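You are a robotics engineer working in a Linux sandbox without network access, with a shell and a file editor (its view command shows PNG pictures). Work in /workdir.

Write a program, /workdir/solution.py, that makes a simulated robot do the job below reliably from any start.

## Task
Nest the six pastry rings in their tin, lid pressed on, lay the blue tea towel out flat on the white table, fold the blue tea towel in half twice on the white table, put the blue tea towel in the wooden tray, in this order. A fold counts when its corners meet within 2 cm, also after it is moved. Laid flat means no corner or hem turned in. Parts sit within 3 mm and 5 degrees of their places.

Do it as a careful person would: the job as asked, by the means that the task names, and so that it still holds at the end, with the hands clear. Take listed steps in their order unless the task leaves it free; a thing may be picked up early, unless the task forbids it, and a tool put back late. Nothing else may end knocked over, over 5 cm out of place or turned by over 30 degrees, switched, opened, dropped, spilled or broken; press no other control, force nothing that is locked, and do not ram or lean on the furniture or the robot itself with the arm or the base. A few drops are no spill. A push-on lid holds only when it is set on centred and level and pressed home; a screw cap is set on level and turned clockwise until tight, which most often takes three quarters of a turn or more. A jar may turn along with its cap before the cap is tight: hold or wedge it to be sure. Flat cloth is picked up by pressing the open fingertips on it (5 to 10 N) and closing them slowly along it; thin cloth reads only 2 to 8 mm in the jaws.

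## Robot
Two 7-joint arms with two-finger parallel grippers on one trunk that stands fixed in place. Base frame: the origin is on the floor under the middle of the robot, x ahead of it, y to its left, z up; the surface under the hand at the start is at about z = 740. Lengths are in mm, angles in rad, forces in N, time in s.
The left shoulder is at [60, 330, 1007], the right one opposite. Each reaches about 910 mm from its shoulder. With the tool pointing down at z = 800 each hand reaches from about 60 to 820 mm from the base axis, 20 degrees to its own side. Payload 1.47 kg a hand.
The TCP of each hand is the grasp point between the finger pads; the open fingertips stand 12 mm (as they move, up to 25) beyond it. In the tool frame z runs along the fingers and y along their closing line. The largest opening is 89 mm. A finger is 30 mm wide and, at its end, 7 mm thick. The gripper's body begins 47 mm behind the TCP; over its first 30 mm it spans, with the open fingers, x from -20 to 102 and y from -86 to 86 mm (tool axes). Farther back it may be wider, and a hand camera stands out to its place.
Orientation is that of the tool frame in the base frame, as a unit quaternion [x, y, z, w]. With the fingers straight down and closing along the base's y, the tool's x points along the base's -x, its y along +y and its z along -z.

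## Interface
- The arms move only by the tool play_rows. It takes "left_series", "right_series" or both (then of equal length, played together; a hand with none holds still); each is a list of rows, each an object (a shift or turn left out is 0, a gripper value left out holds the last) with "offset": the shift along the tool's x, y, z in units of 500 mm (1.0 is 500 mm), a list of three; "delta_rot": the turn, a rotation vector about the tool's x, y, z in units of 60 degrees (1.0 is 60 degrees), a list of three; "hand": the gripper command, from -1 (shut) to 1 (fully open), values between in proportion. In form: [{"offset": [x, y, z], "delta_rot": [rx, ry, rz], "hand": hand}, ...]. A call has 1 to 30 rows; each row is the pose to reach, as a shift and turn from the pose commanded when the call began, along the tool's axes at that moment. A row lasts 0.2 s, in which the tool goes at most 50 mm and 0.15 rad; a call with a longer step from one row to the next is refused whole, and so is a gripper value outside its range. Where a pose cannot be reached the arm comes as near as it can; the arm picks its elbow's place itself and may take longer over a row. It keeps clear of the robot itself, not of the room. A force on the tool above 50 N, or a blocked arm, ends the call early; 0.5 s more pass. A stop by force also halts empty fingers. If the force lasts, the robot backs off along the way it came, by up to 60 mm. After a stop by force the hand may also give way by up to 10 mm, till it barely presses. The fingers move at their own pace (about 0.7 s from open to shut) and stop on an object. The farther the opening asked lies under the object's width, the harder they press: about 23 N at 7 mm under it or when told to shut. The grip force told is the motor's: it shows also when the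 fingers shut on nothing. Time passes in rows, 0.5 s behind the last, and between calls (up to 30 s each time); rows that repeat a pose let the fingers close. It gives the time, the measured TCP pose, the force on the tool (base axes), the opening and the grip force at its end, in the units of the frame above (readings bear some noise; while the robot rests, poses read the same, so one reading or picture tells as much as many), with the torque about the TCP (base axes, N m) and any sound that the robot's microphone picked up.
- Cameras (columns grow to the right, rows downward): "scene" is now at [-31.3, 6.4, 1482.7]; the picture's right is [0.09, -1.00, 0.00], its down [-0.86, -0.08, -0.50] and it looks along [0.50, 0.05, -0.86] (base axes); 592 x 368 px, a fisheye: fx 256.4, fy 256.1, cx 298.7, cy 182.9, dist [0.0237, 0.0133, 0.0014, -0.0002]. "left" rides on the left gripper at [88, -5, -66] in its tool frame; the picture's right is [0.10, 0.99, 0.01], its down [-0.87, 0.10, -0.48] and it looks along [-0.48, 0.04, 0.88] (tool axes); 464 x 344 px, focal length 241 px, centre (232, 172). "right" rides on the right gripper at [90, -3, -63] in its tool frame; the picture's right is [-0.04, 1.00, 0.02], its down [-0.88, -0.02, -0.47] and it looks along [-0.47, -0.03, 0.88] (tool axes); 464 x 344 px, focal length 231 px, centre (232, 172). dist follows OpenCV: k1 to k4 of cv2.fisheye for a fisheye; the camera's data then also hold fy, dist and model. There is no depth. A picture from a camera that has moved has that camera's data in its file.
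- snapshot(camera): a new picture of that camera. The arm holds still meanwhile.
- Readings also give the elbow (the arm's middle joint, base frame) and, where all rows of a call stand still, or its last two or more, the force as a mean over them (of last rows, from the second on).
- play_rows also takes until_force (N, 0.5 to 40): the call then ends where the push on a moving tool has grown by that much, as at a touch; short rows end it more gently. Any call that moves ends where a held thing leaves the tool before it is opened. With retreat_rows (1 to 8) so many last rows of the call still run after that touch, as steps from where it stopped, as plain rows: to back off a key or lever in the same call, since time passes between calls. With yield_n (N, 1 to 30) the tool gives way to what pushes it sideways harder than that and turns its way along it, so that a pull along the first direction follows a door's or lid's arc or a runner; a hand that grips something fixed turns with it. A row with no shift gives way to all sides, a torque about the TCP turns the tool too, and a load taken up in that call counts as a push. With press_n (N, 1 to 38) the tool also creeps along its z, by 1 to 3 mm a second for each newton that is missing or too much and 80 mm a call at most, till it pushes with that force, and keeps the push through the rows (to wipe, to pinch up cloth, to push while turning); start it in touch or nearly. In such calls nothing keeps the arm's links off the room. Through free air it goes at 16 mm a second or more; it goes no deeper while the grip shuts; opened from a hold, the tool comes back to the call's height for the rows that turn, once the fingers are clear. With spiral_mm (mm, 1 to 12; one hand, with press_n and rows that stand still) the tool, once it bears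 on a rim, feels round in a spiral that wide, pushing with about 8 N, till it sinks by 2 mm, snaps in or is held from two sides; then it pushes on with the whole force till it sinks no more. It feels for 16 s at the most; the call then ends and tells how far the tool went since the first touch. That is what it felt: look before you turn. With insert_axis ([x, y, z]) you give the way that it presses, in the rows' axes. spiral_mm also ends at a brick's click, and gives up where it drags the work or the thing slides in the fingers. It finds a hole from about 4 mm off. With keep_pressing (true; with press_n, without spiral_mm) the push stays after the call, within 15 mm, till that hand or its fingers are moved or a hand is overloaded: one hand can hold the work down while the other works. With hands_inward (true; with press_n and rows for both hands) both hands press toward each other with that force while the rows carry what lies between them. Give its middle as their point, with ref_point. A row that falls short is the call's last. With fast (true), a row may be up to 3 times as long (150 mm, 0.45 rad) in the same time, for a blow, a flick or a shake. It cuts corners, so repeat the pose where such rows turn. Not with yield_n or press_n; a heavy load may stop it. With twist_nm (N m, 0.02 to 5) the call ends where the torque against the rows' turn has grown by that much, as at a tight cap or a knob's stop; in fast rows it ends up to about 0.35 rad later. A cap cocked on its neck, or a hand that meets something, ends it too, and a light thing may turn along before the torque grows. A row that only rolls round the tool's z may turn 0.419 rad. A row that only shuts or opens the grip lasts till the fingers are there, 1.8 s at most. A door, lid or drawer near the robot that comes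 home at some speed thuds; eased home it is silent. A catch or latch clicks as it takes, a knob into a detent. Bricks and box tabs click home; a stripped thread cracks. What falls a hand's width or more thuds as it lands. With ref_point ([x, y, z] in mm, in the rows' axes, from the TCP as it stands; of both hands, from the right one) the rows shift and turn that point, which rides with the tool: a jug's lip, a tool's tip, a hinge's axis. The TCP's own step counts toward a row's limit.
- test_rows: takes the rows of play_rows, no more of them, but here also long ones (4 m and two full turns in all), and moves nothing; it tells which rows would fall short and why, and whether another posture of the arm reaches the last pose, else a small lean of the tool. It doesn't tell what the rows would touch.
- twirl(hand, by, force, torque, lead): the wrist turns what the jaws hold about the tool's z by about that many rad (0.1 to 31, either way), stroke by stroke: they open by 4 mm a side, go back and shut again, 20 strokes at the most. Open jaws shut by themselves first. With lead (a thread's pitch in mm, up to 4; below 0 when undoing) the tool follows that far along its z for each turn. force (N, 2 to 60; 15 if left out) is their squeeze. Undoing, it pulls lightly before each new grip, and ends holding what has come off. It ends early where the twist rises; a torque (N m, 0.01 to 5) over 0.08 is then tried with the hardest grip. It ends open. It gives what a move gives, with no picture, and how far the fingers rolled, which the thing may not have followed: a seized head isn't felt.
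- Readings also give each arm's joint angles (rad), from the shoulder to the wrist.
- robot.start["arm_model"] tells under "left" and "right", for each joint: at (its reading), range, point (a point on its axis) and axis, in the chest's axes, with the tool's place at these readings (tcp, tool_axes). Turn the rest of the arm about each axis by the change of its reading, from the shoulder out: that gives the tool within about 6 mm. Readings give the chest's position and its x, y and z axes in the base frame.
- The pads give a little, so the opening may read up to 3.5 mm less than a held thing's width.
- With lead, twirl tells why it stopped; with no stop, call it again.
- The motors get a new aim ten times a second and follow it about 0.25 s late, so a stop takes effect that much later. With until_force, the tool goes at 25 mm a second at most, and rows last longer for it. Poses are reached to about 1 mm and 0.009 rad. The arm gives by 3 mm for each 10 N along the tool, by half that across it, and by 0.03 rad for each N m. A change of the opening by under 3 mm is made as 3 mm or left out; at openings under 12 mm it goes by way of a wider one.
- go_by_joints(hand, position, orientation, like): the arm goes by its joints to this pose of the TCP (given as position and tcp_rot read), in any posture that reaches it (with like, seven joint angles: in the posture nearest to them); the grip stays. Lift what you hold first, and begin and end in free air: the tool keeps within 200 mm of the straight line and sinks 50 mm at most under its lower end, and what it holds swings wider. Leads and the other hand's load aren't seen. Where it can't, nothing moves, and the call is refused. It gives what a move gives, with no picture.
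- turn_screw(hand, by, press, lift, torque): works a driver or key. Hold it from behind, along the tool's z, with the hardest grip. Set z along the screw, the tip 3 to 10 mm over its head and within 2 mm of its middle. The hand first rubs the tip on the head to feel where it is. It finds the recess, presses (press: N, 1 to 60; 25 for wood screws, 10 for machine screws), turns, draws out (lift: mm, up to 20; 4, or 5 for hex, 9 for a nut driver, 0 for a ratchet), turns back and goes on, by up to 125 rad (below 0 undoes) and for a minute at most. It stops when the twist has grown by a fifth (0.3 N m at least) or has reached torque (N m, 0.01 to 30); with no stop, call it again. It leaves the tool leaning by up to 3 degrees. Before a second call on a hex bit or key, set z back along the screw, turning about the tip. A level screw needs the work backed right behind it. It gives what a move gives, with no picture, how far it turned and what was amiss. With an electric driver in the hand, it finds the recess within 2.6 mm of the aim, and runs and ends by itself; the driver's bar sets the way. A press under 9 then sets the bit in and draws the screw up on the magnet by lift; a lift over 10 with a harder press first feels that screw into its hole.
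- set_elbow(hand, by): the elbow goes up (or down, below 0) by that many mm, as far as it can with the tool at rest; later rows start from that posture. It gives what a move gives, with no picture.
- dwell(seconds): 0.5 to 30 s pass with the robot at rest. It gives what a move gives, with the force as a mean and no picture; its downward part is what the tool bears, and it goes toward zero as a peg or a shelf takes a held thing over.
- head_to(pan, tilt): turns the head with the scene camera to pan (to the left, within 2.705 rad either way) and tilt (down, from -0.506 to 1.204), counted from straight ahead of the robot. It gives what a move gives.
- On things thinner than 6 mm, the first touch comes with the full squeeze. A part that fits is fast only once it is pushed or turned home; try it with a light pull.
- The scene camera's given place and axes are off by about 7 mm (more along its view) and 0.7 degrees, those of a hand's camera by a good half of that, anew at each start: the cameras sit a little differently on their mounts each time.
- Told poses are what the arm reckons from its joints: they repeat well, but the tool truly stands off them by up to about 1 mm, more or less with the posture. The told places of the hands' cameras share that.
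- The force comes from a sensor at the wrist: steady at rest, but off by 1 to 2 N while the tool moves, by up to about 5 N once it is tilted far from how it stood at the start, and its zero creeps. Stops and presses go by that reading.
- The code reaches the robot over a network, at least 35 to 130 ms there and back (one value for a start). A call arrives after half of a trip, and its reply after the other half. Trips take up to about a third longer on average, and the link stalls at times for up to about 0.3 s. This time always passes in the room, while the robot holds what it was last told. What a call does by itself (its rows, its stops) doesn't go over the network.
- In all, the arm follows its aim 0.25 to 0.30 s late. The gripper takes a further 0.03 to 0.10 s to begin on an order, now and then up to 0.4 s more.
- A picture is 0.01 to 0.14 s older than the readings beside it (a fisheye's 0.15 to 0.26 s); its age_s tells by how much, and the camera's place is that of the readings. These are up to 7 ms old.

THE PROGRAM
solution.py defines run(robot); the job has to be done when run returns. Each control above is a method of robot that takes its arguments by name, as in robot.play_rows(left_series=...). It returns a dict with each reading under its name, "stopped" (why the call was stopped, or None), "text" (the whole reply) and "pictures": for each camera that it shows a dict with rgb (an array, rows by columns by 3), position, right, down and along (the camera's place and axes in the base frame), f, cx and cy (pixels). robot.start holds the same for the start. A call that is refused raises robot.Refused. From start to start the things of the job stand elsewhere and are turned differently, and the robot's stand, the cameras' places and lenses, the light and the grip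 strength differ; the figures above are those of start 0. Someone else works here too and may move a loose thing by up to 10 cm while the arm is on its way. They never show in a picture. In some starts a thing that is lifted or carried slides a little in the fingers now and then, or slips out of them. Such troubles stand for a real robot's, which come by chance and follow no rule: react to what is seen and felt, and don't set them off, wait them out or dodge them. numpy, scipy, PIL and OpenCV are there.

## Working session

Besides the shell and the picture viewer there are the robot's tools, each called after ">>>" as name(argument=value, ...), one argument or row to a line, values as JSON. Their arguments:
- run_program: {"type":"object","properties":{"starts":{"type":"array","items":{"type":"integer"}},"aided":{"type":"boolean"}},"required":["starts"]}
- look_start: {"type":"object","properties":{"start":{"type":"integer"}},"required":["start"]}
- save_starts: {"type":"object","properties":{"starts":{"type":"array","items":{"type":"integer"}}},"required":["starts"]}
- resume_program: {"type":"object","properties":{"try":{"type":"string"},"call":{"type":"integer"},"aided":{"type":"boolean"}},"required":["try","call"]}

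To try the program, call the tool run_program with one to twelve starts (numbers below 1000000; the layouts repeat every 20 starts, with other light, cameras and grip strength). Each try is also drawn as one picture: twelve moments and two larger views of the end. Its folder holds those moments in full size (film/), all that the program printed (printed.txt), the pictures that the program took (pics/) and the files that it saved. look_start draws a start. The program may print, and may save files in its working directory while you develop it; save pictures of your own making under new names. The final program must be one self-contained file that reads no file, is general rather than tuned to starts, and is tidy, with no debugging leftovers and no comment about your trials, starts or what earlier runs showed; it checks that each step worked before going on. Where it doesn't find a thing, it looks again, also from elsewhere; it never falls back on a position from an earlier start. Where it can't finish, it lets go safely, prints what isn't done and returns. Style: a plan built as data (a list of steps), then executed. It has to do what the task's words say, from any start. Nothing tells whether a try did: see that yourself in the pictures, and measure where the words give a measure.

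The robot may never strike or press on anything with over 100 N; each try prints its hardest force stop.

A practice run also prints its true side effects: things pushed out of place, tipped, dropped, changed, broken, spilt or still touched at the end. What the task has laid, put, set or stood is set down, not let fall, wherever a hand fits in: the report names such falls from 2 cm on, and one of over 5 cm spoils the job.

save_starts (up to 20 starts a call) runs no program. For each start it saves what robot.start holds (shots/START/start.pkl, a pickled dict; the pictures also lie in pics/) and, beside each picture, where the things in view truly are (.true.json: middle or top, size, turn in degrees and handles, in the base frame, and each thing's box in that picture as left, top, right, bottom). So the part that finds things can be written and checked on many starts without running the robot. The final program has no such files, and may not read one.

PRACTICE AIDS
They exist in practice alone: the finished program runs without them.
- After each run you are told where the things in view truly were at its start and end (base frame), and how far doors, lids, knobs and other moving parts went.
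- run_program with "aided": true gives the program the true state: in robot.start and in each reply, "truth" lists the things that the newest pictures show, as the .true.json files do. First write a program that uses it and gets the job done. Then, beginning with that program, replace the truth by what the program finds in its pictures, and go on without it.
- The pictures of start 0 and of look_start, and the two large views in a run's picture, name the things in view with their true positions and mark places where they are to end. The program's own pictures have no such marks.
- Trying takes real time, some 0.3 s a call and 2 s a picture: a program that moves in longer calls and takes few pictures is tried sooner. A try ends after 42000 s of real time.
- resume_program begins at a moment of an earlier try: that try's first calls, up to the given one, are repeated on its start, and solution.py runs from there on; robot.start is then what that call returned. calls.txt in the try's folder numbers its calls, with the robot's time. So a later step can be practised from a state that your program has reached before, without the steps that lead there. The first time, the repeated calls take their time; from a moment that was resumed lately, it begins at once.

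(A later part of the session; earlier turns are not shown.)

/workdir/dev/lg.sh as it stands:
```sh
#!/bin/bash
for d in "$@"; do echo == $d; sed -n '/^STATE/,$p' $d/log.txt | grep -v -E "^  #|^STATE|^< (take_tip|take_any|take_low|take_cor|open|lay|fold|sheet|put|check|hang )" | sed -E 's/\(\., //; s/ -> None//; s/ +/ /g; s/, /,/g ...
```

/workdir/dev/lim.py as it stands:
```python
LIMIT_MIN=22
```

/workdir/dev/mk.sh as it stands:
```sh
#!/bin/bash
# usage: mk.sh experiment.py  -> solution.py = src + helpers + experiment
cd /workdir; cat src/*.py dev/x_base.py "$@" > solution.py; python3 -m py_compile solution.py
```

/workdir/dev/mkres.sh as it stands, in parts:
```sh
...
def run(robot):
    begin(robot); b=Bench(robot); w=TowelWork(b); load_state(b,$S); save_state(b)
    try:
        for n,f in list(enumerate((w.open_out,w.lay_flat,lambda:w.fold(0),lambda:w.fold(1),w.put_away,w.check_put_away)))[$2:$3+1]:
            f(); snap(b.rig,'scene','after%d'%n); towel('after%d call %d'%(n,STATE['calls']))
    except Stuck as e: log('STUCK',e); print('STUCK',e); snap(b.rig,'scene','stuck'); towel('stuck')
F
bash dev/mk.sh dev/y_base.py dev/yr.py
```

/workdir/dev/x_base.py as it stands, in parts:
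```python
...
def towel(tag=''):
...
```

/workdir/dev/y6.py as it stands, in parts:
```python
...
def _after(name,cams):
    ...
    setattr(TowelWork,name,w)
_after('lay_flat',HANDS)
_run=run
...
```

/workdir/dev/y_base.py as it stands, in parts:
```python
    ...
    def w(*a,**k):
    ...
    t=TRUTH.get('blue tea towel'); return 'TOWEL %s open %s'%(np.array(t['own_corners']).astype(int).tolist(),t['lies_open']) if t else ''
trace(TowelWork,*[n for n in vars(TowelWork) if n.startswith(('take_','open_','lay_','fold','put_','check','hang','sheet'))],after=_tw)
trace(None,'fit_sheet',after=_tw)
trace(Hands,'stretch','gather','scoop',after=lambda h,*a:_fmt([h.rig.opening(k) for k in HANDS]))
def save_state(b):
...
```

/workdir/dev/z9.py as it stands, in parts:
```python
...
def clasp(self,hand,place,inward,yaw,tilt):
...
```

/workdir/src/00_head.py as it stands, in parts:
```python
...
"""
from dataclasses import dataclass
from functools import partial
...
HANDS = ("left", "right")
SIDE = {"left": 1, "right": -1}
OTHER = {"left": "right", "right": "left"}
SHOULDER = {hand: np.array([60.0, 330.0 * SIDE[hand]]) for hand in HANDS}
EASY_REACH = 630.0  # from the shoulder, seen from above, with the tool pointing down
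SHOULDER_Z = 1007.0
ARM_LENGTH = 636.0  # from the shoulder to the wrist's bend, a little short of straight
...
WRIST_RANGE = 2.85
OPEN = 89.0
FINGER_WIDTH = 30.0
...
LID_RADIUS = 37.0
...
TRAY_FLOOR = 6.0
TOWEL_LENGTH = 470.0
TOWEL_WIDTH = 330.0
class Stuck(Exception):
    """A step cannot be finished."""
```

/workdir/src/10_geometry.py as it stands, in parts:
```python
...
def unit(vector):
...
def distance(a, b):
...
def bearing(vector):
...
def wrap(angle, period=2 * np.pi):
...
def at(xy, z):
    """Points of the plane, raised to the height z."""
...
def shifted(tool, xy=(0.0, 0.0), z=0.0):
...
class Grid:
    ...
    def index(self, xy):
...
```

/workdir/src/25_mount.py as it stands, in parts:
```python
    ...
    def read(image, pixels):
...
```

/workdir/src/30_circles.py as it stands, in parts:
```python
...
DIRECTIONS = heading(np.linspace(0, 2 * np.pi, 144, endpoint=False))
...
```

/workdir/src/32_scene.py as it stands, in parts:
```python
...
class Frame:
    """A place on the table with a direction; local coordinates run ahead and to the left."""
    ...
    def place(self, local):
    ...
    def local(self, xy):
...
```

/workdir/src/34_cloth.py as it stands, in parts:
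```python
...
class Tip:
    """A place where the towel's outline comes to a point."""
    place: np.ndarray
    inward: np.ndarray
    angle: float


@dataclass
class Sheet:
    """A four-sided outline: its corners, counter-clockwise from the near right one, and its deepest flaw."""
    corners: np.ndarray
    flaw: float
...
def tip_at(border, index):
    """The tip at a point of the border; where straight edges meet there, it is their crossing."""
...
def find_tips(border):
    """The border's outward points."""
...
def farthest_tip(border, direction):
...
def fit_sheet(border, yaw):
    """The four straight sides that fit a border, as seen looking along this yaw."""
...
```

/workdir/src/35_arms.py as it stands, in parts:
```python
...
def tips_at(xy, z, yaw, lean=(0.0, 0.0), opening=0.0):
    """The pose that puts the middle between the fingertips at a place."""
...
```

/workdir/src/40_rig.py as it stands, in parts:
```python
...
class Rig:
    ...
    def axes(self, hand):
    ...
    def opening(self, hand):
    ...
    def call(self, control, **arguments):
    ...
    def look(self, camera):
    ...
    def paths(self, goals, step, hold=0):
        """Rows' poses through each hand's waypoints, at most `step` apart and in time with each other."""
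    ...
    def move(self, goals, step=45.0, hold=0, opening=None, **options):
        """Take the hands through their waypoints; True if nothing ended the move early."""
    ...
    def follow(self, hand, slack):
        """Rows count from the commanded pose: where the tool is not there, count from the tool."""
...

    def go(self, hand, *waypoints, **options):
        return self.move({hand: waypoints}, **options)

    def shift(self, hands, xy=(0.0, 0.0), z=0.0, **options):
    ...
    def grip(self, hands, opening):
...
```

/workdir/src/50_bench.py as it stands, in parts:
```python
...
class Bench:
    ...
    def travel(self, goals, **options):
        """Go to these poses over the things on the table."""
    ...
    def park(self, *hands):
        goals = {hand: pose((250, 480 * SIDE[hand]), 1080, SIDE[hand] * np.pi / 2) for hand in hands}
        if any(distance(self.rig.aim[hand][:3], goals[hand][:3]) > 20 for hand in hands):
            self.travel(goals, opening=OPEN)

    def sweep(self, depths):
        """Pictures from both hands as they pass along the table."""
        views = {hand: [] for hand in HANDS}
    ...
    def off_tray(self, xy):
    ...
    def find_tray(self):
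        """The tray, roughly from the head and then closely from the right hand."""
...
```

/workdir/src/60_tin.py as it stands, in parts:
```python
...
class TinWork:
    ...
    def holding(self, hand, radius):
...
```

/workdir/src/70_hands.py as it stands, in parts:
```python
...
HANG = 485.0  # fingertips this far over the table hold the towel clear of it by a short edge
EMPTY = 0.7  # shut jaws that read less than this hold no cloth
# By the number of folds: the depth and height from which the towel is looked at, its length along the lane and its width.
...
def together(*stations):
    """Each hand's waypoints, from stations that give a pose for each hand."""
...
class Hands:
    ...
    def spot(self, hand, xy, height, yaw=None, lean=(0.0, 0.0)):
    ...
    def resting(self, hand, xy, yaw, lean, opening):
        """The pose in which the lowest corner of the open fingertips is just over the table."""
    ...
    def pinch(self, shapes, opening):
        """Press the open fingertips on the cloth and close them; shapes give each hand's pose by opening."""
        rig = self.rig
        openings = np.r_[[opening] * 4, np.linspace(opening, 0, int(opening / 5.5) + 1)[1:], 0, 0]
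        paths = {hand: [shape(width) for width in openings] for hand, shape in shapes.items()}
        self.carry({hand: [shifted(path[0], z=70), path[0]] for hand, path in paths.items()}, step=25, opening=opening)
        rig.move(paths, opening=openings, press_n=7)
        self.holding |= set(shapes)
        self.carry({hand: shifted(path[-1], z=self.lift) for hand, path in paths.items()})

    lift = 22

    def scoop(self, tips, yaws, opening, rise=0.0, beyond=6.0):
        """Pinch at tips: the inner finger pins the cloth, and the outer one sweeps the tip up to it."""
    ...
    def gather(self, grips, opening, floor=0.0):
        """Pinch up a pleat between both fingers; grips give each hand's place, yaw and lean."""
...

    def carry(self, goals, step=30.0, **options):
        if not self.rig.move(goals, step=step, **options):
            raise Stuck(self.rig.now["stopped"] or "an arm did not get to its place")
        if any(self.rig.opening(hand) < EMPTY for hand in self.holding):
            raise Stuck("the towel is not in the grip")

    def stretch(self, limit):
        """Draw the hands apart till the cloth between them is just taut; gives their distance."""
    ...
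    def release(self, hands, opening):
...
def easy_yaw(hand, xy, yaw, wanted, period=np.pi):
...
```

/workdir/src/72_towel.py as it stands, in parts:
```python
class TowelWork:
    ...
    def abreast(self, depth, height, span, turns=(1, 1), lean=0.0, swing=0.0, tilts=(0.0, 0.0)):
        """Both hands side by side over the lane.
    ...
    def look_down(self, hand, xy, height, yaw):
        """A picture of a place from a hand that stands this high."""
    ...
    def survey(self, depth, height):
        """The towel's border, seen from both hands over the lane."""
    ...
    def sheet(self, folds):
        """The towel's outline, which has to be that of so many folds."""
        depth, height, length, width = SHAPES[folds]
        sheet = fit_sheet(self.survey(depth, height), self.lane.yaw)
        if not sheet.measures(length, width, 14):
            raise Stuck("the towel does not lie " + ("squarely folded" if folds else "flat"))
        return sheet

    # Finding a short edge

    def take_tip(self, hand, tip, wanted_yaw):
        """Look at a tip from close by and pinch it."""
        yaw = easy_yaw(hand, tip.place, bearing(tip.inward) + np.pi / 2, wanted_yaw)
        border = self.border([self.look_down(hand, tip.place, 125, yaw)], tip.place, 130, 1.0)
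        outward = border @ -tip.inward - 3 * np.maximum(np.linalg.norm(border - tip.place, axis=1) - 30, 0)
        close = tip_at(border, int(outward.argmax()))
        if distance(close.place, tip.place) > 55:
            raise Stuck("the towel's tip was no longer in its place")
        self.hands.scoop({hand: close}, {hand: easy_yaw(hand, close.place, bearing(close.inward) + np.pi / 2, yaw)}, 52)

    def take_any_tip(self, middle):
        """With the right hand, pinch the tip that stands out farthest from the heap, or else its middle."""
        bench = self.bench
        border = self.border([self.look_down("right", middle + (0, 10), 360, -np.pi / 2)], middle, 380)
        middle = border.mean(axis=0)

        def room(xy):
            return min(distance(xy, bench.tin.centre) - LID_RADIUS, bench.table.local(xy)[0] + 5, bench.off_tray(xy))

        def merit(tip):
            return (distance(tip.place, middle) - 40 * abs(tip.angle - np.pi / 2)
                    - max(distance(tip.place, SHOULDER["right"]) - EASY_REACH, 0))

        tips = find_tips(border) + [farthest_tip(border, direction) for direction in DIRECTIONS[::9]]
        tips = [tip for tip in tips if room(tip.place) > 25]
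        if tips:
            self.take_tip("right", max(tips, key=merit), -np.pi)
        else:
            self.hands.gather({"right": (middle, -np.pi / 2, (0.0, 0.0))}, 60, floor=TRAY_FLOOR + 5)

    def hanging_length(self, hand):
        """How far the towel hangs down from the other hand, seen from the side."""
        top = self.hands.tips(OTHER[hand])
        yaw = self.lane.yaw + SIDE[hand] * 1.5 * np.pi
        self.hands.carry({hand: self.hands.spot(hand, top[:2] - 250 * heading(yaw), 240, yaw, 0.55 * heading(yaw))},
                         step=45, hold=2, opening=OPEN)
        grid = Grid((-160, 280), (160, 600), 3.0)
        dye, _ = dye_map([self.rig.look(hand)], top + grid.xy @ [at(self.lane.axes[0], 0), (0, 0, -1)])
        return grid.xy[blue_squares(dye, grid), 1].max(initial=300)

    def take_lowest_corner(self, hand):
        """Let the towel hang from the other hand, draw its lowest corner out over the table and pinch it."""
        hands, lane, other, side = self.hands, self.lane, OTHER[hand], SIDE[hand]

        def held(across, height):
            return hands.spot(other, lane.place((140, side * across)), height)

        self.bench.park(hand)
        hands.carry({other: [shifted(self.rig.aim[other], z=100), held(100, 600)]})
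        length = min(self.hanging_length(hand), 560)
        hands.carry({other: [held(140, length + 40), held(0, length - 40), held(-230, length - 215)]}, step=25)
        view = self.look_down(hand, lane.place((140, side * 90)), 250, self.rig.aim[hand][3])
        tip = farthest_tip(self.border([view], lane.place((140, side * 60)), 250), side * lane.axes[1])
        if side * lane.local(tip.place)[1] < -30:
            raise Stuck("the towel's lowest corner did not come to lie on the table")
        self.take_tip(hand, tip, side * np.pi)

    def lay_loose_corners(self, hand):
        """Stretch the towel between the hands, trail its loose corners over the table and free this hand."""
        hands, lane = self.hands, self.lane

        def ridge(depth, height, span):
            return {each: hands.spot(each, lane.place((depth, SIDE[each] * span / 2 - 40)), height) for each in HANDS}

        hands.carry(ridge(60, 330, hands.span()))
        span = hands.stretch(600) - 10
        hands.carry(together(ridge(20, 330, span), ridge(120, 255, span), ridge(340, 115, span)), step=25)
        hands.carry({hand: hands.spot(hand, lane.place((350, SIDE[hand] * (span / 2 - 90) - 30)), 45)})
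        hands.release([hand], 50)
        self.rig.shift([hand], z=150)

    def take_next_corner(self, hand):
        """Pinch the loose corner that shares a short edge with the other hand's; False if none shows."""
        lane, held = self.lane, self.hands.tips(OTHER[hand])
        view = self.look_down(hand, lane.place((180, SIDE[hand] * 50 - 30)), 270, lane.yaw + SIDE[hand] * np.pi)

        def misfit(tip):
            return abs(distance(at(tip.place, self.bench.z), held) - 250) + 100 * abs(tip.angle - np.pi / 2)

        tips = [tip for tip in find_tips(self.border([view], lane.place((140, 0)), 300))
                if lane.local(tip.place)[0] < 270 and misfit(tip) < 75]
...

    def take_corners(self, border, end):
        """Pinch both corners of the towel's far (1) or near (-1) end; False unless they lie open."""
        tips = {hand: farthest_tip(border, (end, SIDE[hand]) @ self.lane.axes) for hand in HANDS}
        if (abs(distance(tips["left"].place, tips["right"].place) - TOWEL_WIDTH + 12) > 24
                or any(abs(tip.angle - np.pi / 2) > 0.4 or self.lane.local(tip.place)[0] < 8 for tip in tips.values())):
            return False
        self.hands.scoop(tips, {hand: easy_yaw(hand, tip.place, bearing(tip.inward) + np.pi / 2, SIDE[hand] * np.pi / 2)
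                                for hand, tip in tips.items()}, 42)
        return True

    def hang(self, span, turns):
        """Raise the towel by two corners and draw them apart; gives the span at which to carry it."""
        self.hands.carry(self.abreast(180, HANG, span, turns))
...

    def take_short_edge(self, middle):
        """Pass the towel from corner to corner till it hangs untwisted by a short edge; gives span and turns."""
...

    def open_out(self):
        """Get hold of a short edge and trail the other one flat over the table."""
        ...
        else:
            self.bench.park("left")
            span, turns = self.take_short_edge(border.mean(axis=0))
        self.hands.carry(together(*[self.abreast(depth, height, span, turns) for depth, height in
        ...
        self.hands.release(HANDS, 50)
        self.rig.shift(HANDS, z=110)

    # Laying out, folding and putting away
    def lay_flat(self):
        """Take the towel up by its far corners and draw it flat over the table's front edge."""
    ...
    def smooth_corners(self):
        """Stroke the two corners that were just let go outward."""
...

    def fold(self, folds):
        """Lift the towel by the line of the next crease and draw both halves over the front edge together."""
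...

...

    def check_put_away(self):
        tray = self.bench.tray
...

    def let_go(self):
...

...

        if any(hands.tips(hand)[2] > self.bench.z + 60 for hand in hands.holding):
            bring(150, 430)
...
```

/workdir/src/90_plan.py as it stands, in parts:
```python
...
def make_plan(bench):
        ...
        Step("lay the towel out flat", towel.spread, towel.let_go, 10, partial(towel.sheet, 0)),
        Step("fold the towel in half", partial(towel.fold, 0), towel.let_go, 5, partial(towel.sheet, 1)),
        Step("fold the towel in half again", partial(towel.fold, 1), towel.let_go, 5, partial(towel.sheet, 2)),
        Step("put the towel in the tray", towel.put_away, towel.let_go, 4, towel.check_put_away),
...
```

```bash
cd /workdir && cp -r src /tmp/src_bak_0536 && python3 - <<'E'
import re
def sub(path, old, new, cnt=1):
    s=open(path).read(); assert old in s,(path,old[:50]); open(path,'w').write(s.replace(old,new,cnt))
def between(path,a,b,new):
    s=open(path).read(); i=s.index(a); j=s.index(b,i) if b else len(s); open(path,'w').write(s[:i]+new+s[j:])
sub('src/00_head.py','from dataclasses','from contextlib import suppress\nfrom dataclasses')
sub('src/00_head.py','OPEN = 89.0','EASY_POSTURE = [-0.4, -0.8, -0.1, 2.4, -0.1, 1.6, -2.1]  # of a parked arm, far from its joints\' ends\nOPEN = 89.0')
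sub('src/40_rig.py','''    def go(self, hand,''','''    def relax(self, hand):
        """Bring a parked arm back to its easy posture, where it can."""
        if np.abs(np.subtract(self.now[f"{hand}_joint angles"], EASY_POSTURE)).max() > 0.6:
            with suppress(Stuck):
                self.call("go_by_joints", hand=hand, position=self.now[f"{hand}_position"],
                          orientation=self.now[f"{hand}_tcp_rot"], like=EASY_POSTURE)
                self.follow(hand, 0.0)

    def go(self, hand,''')
sub('src/50_bench.py','''            self.travel(goals, opening=OPEN)
''','''            self.travel(goals, opening=OPEN)
            for hand in hands:
                self.rig.relax(hand)
''')
H='src/70_hands.py'
sub(H,'''z=self.lift) for hand, path in paths.items()})

    lift = 22
''','''z=22) for hand, path in paths.items()})
''')
sub(H,'''        self.holding |= set(shapes)
''','''        if any(rig.opening(hand) > 14 for hand in shapes):
            rig.grip(shapes, opening)
            raise Stuck("the fingers closed on something other than the towel")
        self.holding |= set(shapes)
''')
sub(H,'''    def carry(self''','''    def clasp(self, hand, place, inward, yaw):
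        """Take all layers by their faces where they overhang the table: one finger raises them from below."""
        tilt = 0.5

        def jaws(ahead, height, width=OPEN):
            middle = place + (ahead + np.cos(tilt) * width / 2) * inward
            return tips_at(middle, self.bench.z + height + np.sin(tilt) * width / 2, yaw, tilt * inward, width)

        self.carry({hand: [jaws(-15, 50), jaws(-15, 8)]}, step=20, opening=OPEN)
        self.carry({hand: jaws(-15, -26)}, step=5, until_force=5)
        self.carry({hand: [jaws(16, -26), jaws(20, -14), jaws(26, -3), jaws(35, 7)]}, step=7)
        widths = np.linspace(OPEN, 0, 9)[1:]
        self.holding.add(hand)
        self.carry({hand: [jaws(35, 7, width) for width in widths]}, opening=widths)

    def carry(self''')
T='src/72_towel.py'
between(T,'    # Finding a short edge','    def hanging_length','''    # Finding a short edge

    def room(self, xy):
        """How far a place lies from the tin, the tray and the drop in front of the table."""
        bench = self.bench
        return min(distance(xy, bench.tin.centre) - LID_RADIUS, bench.off_tray(xy), bench.table.local(xy)[0] + 15)

    def take_tip(self, hand, tip, wanted_yaw):
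        """Look at a tip from close by and pinch it; True if it looked like an open corner."""
        yaw = easy_yaw(hand, tip.place, bearing(tip.inward) + np.pi / 2, wanted_yaw)
        border = self.border([self.look_down(hand, tip.place, 125, yaw)], tip.place, 130, 1.0)
        outward = border @ -tip.inward - 3 * np.maximum(np.linalg.norm(border - tip.place, axis=1) - 30, 0)
        close = tip_at(border, int(outward.argmax()))
        if distance(close.place, tip.place) > 55:
            raise Stuck("the towel's tip was no longer in its place")
        yaw = easy_yaw(hand, close.place, bearing(close.inward) + np.pi / 2, yaw)
        self.hands.scoop({hand: close}, {hand: yaw}, CORNER_BITE if close.square else 52)
        return close.square

    def take_any_tip(self, middle):
        """Pinch the tip that looks most like a corner, or else the towel's middle; True if it looked like one."""
        bench = self.bench
        bench.park("left")
        border = self.border([self.look_down("right", middle + (0, 10), 360, -np.pi / 2)], middle, 380)
        middle = border.mean(axis=0)

        def strain(tip, hand):
            return max(distance(tip.place, SHOULDER[hand]) - FULL_REACH, 0)

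        def merit(tip):
            return (distance(tip.place, middle) - 150 * abs(tip.angle - np.pi / 2) - 0.3 * self.lane.local(tip.place)[0]
                    - min(strain(tip, "left"), 40 + strain(tip, "right")))

        tips = find_tips(border) + [farthest_tip(border, direction) for direction in DIRECTIONS[::9]]
        tip = max((tip for tip in tips if self.room(tip.place) > ELBOW_ROOM), key=merit, default=None)
        if tip is None:
            self.hands.gather({"right": (middle, -np.pi / 2, (0.0, 0.0))}, 60, floor=TRAY_FLOOR + 5)
            return False
        hand = min(HANDS, key=partial(strain, tip))
        bench.park(OTHER[hand])
        return self.take_tip(hand, tip, SIDE[hand] * np.pi)

''')
between(T,'    def take_lowest_corner','    def take_corners','''    def take_lowest_corner(self, hand):
        """Draw the lowest corner of the hanging towel out over the table and pinch it; gives how far it hung."""
        hands, lane, other, side = self.hands, self.lane, OTHER[hand], SIDE[hand]

        def held(across, height):
            return hands.spot(other, lane.place((140, side * across)), height, lane.yaw - side * np.pi)

        hands.carry({other: [hands.spot(other, hands.tips(other), 130), held(60, 600)]})
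        length = min(self.hanging_length(hand), 560)
        hands.carry({other: [held(140, length + 40), held(0, length - 40), held(-230, length - 215)]}, step=25)
        view = self.look_down(hand, lane.place((140, side * 90)), 250, self.rig.aim[hand][3])
        tip = farthest_tip(self.border([view], lane.place((140, side * 60)), 250), side * lane.axes[1])
        if side * lane.local(tip.place)[1] < -30 or self.room(tip.place) < ELBOW_ROOM:
            raise Stuck("the towel's lowest corner did not come to lie in the open")
        self.take_tip(hand, tip, side * np.pi)
        return length

    def lay_loose_corners(self, way, freed):
        """Stretch the towel between the hands, trail its loose corners ahead (1) or back (-1), and free these hands."""
        hands, lane = self.hands, self.lane

        def ridge(run, height, span, which=HANDS):
            return {hand: hands.spot(hand, lane.place((190 + way * run, SIDE[hand] * span / 2 - 20)), height)
                    for hand in which}

        hands.carry(ridge(-way * 100, 330, hands.span()))
        span = hands.stretch(600) - 10
        hands.carry(together(ridge(-200, 330, span), ridge(-100, 255, span), ridge(150, 115, span)), step=25)
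        hands.carry(ridge(140, 35, min(span - 60, 300), freed))
        hands.release(freed, 50)
        hands.carry(ridge(130, 170, 320, freed), step=45)

    def take_next_corner(self):
        """Pinch the loose corner that shares a short edge with the left hand's."""
        lane, held = self.lane, self.hands.tips("left")
        view = self.look_down("right", lane.place((220, 0)), 270, lane.yaw - 1.5 * np.pi)

        def misfit(tip):
            return abs(distance(at(tip.place, self.bench.z), held) - 290) + 100 * abs(tip.angle - np.pi / 2)

        tips = [tip for tip in find_tips(self.border([view], lane.place((220, 0)), 300))
                if lane.local(tip.place)[0] > 130 and self.room(tip.place) > ELBOW_ROOM and misfit(tip) < 75]
        if not tips:
            raise Stuck("no short edge of the towel showed")
        self.take_tip("right", min(tips, key=misfit), -1.5 * np.pi)

''')
between(T,'    def take_corners','    def hang(','''    def take_corners(self, border, end):
        """Pinch both corners of the towel's far (1) or near (-1) end; False unless they lie open."""
        tips = {hand: farthest_tip(border, (end, SIDE[hand]) @ self.lane.axes) for hand in HANDS}
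        if (abs(distance(tips["left"].place, tips["right"].place) - TOWEL_WIDTH + 12) > 24
                or not all(tip.square and self.room(tip.place) > ELBOW_ROOM for tip in tips.values())):
            return False
        self.hands.scoop(tips, {hand: easy_yaw(hand, tip.place, bearing(tip.inward) + np.pi / 2, SIDE[hand] * np.pi / 2)
                                for hand, tip in tips.items()}, CORNER_BITE)
        return True

''')
between(T,'    def take_short_edge','    def open_out','''    def take_diagonal(self, middle):
        """Lay the towel's corners out in turn till the left hand has an open one and the right hand the opposite one."""
        for _ in range(5):
            square = self.take_any_tip(middle)
            (holder,) = self.hands.holding
            length = self.take_lowest_corner(OTHER[holder])
            if square and holder == "left" and length > 500 and self.rig.opening(holder) < ONE_PLEAT:
                return
            self.lay_loose_corners(1, HANDS)
            middle = self.lane.place((200, 0))
        raise Stuck("no corner of the towel was found")

    def take_short_edge(self, middle):
        """Get the towel to hang untwisted by a short edge; gives the hands' span and turns."""
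        self.take_diagonal(middle)
        self.lay_loose_corners(-1, ["right"])
        self.take_next_corner()
        self.hands.carry(self.abreast(180, 220, 215, (2, 3)))
        for turns in ((1, 3), (3, 3)):
            span = self.hang(215, turns)
            if span > TOWEL_WIDTH - 70:
                return span, turns
        raise Stuck("the towel does not hang by a short edge")

''')
sub(T,'''            self.bench.park("left")
            span, turns = self.take_short''','''            span, turns = self.take_short''')
sub(T,'''        self.rig.shift(HANDS, z=110)
''','''        self.hands.carry(self.abreast(130, 140, span, turns), step=45)
''')
between(T,'    def fold(self, folds)','    def check_put_away','''    def fold(self):
        """Lift the towel by the middles of its long edges and draw both halves over the front edge together."""
        hands, lane = self.hands, self.lane
        corners = self.sheet(0).corners
        left, right = corners[2:].mean(axis=0), corners[:2].mean(axis=0)
        crease = Frame((left + right) / 2, bearing(left - right) - np.pi / 2)
        span, drop = distance(left, right) - 32, TOWEL_LENGTH / 2
        hands.gather({hand: (crease.place((-3, SIDE[hand] * span / 2)), crease.yaw + SIDE[hand] * np.pi / 2, (0.0, 0.0))
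                      for hand in HANDS}, 46)
        held, end = partial(self.abreast, span=span - 3), drop + 75
        hands.carry({hand: shifted(self.rig.aim[hand], -2 * SIDE[hand] * crease.axes[1], drop - 20) for hand in HANDS})
        hands.carry(together(held(lane.local(crease.origin)[0], drop + 25), held(-45, drop + 25), held(-45, drop - 50),
                             held(40, drop - 75), held(end - 110, 55, lean=-0.2), held(end - 30, 25, lean=-0.5),
                             held(end, 12, lean=-0.5)), step=25)
        hands.release(HANDS, 26)
        hands.carry(together(held(end + 22, 52, lean=-0.5), held(end, 130)))

    def slide_to_edge(self):
        """Slide the folded towel till its open end overhangs the table; gives its corners."""
        hands, lane = self.hands, self.lane
        corners = self.sheet(1).corners
        start = Frame(corners[[0, 3]].mean(axis=0), bearing(corners[3] - corners[0]) - np.pi / 2)
        length = distance(corners[2], corners[3])

        def pads(frame, height):
            return {hand: shifted(hands.resting(hand, frame.place((110, SIDE[hand] * 135)),
                                                frame.yaw + SIDE[hand] * np.pi / 2, (0.0, 0.0), 50), z=height) for hand in HANDS}

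        hands.carry(together(pads(start, 60), pads(start, 3)), opening=50)
        self.rig.move(together(*[pads(start, 3)] * 3, pads(Frame(lane.place((-OVERHANG - 3, -10)), lane.yaw), 3)),
                      step=12, press_n=3)
        self.rig.shift(HANDS, z=60)
        corners = fit_sheet(self.survey(110, 170), lane.yaw).corners
        corners[3] = corners[2] + length * unit(corners[3] - corners[2])
        if abs(lane.local(corners[3])[0] + OVERHANG) > 10:
            raise Stuck("the towel did not slide to the table's edge")
        return corners

    def lying_end(self):
        """The frame of the end that lies on the table below the hands: its origin is the right corner."""
        lane = self.lane
        depth, across = lane.local(self.border([self.rig.look(hand) for hand in HANDS], lane.place((100, 0)), 220, 1.0)).T
        end = (depth < depth.min() + 25) & (np.abs(across) < 70)
        side = (np.abs(depth - depth.min() - 40) < 20) & (across < 0)
        if end.sum() < 20 or not side.any():
            raise Stuck("the towel's end did not come to lie on the table")
        slope, offset = np.polyfit(across[end], depth[end], 1)
        right = np.median(across[side])
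        return Frame(lane.place((offset + slope * right, right)), lane.yaw - slope)

    def fold_again(self):
        """Lift the folded towel by one side, trail the other side onto the table and lay the first back on it."""
        hands, lane = self.hands, self.lane
        _, _, crease, loose = self.slide_to_edge()
        edge, width = Frame(loose, bearing(crease - loose)), distance(crease, loose)
        swings = np.linspace(-np.pi / 2, 0, 6)
        hands.carry(together(*[self.abreast(130, 150, 290, (2.5, 1), swing=swing) for swing in swings[[2, 0]]]), step=45)
        hands.carry({"left": hands.spot("left", crease, 100), "right": hands.spot("right", loose, 100)})
        beside = lane.place((-FINGER_WIDTH / 2 - 4, lane.local(loose)[1]))
        hands.clasp("right", beside, -lane.axes[1], lane.yaw - np.pi)
        hands.scoop({"left": Tip(crease, unit((-1, -1) @ edge.axes), np.pi / 2)}, {"left": edge.yaw + 0.75 * np.pi}, 46, 1.5)
        grips = {"left": np.array([28, width - 28]), "right": np.array([45, edge.local(beside)[0]])}
        held = partial(self.abreast, span=grips["left"][1] - grips["right"][1] - 3, turns=(3, 1), tilts=(0.25, 0))
        hands.carry(together(held(130, 200, swing=swings[0]), *[held(130, 335, swing=swing) for swing in swings]), step=25)
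        hands.carry(together(held(-45, 335), held(-45, 250), held(40, 225), held(325, 125)), step=25)
        end = self.lying_end()

        def over(ahead, height, lean, turns=(2.5, 1)):
            return {hand: hands.spot(hand, end.place(grips[hand] + (ahead, 0)), height, end.yaw + SIDE[hand] * turned * np.pi / 2,
                                     (lean, tilt) @ end.axes) for hand, turned, tilt in zip(HANDS, turns, (-0.25, 0))}

        hands.carry(together(over(110, 110, 0, (3, 1)), over(60, 85, 0.2), over(20, 50, 0.4)), step=15)
        hands.carry(over(0, 20, 0.5), step=10, hold=1)
        hands.release(HANDS, 30)
        hands.carry(over(-25, 50, 0.5), opening=70)
        hands.carry(over(20, 130, 0))

    def put_away(self):
        """Take the folded towel by its four loose corners and trail it into the tray."""
        bench, hands = self.bench, self.hands
        bench.find_tray()
        corners = self.sheet(2).corners
        bench.park("left")
        tip = Tip(corners[0], unit(unit(corners[1] - corners[0]) + unit(corners[3] - corners[0])), np.pi / 2)
        yaw = easy_yaw("right", tip.place, bearing(tip.inward) + np.pi / 2, -1.25 * np.pi)
        hands.scoop({"right": tip}, {"right": yaw}, 80, rise=7, beyond=0)
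        target = bench.tray.place((TOWEL_LENGTH / 4, -TOWEL_WIDTH / 4))
        inward = unit(bench.tray.origin - target)
        yaw += wrap(bearing(inward) - bearing(corners[2] - corners[0]))

        def over(back, height, lean=0.0):
            return hands.spot("right", target + (50 + back) * inward, TRAY_FLOOR + height, yaw, lean * inward)

        hands.carry({"right": hands.spot("right", corners.mean(axis=0), 290)}, step=20)
        hands.carry({"right": [over(235, 285), over(235, 225), over(195, 180), over(90, 70), over(25, 32), over(0, 16, -0.6)]},
                    step=20)
        hands.release(["right"], 30)
        hands.carry({"right": over(0, 45, -0.6)}, opening=80)
        hands.carry({"right": over(0, 110, -0.3)})

''')
sub(T,'''        if any(hands.tips(hand)[2] > self.bench.z + 60''','''        with suppress(Stuck):
            self.bench.park(*set(HANDS) - hands.holding)
        if any(hands.tips(hand)[2] > self.bench.z + 60''')
sub(H,'EMPTY = 0.7','''ELBOW_ROOM = 27.0  # what the fingers need around a corner
CORNER_BITE = 42.0
OVERHANG = 24.0
ONE_PLEAT = 3.1  # shut jaws that read more than this hold several layers
EMPTY = 0.7''')
sub('src/00_head.py','SHOULDER_Z =','FULL_REACH = 690.0\nSHOULDER_Z =')
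sub('src/34_cloth.py','''    angle: float

''','''    angle: float

    @property
    def square(self):
        return abs(self.angle - np.pi / 2) < 0.4

''')
sub('src/90_plan.py','partial(towel.fold, 0)','towel.fold'); sub('src/90_plan.py','partial(towel.fold, 1)','towel.fold_again')
sub('dev/mkres.sh','lambda:w.fold(0),lambda:w.fold(1)','w.fold,w.fold_again'); sub('dev/mkres.sh','w.lay_flat,','lambda:(w.lay_flat(),w.smooth_corners()),')
sub('dev/y_base.py',"'hang','sheet'","'hang','sheet','slide','lying'"); sub('dev/y_base.py',"'gather','scoop'","'gather','scoop','clasp'")
E
cat > dev/ed.py <<'E'
def sub(path, old, new, cnt=1):
    s=open(path).read(); assert old in s,(path,old[:60]); open(path,'w').write(s.replace(old,new,cnt))
def between(path,a,b,new):
    s=open(path).read(); i=s.index(a); j=s.index(b,i) if b else len(s); open(path,'w').write(s[:i]+new+s[j:])
H='src/70_hands.py'; T='src/72_towel.py'; C='src/34_cloth.py'; B='src/50_bench.py'; P='src/90_plan.py'; R='src/40_rig.py'; TIN='src/60_tin.py'
E
bash dev/mkres.sh runs/036_start18 3 5 && echo ok
```

```text
ok
```

>>> resume_program(
  try="036_start18",
  call=230,
  aided=true,
)

```text
start 18: the program ran to its end; ended at 522 s after 52 calls; force stops 0; side effects: none; picture: runs/050_start18/film.png
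truly, at the start (base frame, mm): smallest pastry ring middle [310.0, -44.0, 751.0], turned -99.0 degrees; very small pastry ring middle [329.0, 131.0, 751.0], turned 17.0 degrees; small pastry ring middle [437.0, 146.0, 751.0], turned 47.0 degrees; medium pastry ring middle [330.0, -190.0, 751.0], turned 147.0 degrees; large pastry ring middle [439.0, 352.0, 751.0], turned 87.0 degrees; largest pastry ring middle [398.0, -156.0, 751.0], turned -87.0 degrees; tin lid middle [359.0, 225.0, 750.0], turned -43.0 degrees; blue tea towel middle [511.0, 3.0, 760.0], its own corners [[584.0, 110.0, 737.0], [604.0, 17.0, 737.0], [400.0, -78.0, 737.0], [583.0, 41.0, 769.0]], 18% lying open; white table top [577.0, 393.0, 736.0], turned -85.0 degrees; linen tray top [497.0, -326.0, 742.0], turned -84.0 degrees; green t-shirt middle [452.0, 563.0, 764.0], its own corners (two of the hem, then the upper outer ends) [[509.0, 510.0, 738.0], [417.0, 539.0, 737.0], [510.0, 628.0, 737.0], [497.0, 584.0, 772.0]], the middle of its top edge [486.0, 591.0, 765.0], 22% lying open; ring tin middle [480.0, 278.0, 755.0], turned -102.0 degrees; wooden tray middle [497.0, -326.0, 751.0], turned -84.0 degrees
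truly, at the end (base frame, mm): tin lid middle [483.0, 278.0, 780.0], turned -42.0 degrees; blue tea towel middle [519.0, -336.0, 747.0], its own corners [[631.0, -403.0, 755.0], [630.0, -395.0, 743.0], [627.0, -417.0, 743.0], [636.0, -400.0, 755.0]], 26% lying open; white table top [577.0, 393.0, 736.0], turned -85.0 degrees; linen tray top [497.0, -326.0, 742.0], turned -84.0 degrees; wooden tray middle [497.0, -326.0, 751.0], turned -84.0 degrees; green t-shirt middle [452.0, 563.0, 764.0], its own corners (two of the hem, then the upper outer ends) [[509.0, 510.0, 738.0], [417.0, 539.0, 737.0], [510.0, 628.0, 737.0], [497.0, 584.0, 772.0]], the middle of its top edge [486.0, 591.0, 765.0], 22% lying open
```

```bash
cd /workdir && bash dev/lg.sh runs/050_start18; ls runs/050_start18/*.pkl | xargs -n1 basename | tr '\n' ' '; python3 dev/pm.py view/a.png 0.8 4 $(ls runs/050_start18/snap*.pkl | grep -v scene | sed -n '3,10p;13,14p')
```

```text
== runs/050_start18
< fit_sheet Sheet([[367,-159],[600,-132],[571,192],[338,180]] sides[234,326,233,341] flaw10.0) TOWEL [[341,177,744],[369,-151,738],[375,-162,739],[343,170,741]] open 0.51
 ! clearance 16 slack 241
 ! clearance 16 slack 246
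 ! clearance 14 slack 347
< fit_sheet Sheet([[282,-176],[490,-154],[460,175],[252,160]] sides[209,331,208,338] flaw6.0) TOWEL [[229,154,732],[265,-169,722],[267,-181,726],[232,147,730]] open 0.49
< slide_to_edge (.) -> [[282.2,-177.0],[490.5,-154.4],[460.5,175.2],[227.5,158.4]] TOWEL [[229,154,732],[265,-169,722],[267,-181,726],[232,147,730]] open 0.49
< clasp right,[233.0,158.9],[0.1,-1.0],-3.05) (88.80,2.60)
< scoop {left:Tip([460.5,175.2] to-131 a1.57)},{left:2.43},46,1.50) (2.60,2.60)
< lying_end (.) -> Frame([358.5,-95.5] 3.6) TOWEL [[597,-58,897],[370,-96,748],[355,-91,743],[597,-64,885]] open 0.38
TOWEL after3 call 29 [[358,-79,757],[361,-88,743],[346,-83,738],[361,-81,752]] open 0.27 top 760.0 sides [16,16,20,6]
< find_tray (.) (735.54,Frame([266.0,0.0] 5.0),Frame([496.6,-320.5] 6.1),())
< fit_sheet Sheet([[347,-86],[520,-63],[480,175],[312,142]] sides[174,242,170,230] flaw6.6) TOWEL [[358,-79,757],[361,-88,743],[346,-83,738],[361,-81,752]] open 0.27
< scoop {right:Tip([347.2,-86.1] to53 a1.57)},{right:-3.79},80) (88.80,5.00)
TOWEL after4 call 49 [[631,-403,755],[630,-395,743],[627,-417,743],[636,-400,755]] open 0.26 top 766.0 sides [14,22,22,5]
< fit_sheet Sheet([[409,-426],[637,-414],[628,-242],[394,-265]] sides[227,172,235,161] flaw9.8) TOWEL [[631,-403,755],[630,-395,743],[627,-417,743],[636,-400,755]] open 0.26
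TOWEL after5 call 52 [[631,-403,755],[630,-395,743],[627,-417,743],[636,-400,755]] open 0.26 top 766.0 sides [14,22,22,5]
snap_001_left_sheet.pkl snap_002_right_sheet.pkl snap_003_left_slide_to_edge.pkl snap_004_right_slide_to_edge.pkl snap_005_left_lying_end.pkl snap_006_right_lying_end.pkl snap_007_scene_after3.pkl snap_008_scene_find_tray.pkl snap_009_right_find_tray.pkl snap_010_left_sheet.pkl snap_011_right_sheet.pkl snap_012_scene_after4.pkl snap_013_right_check_put_away.pkl snap_014_scene_after5.pkl 
```

View /workdir/view/a.png

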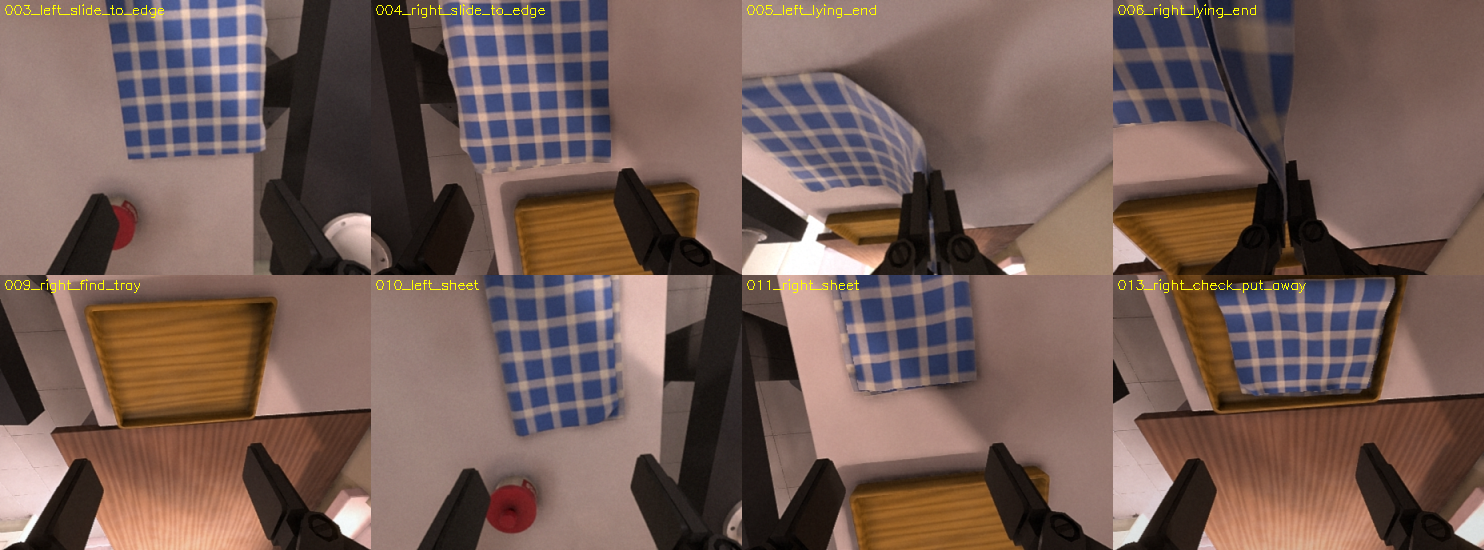

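```bash
cd /workdir && python3 - <<'E'
exec(open('dev/ed.py').read())
sub('dev/y6.py',"_after('lay_flat',HANDS)","_after('hang',('scene',)); _after('lay_flat',HANDS)")
E
echo LIMIT_MIN=25 > dev/lim.py; bash dev/mk.sh dev/y_base.py dev/lim.py dev/y6.py
```

```text
(no output)
```

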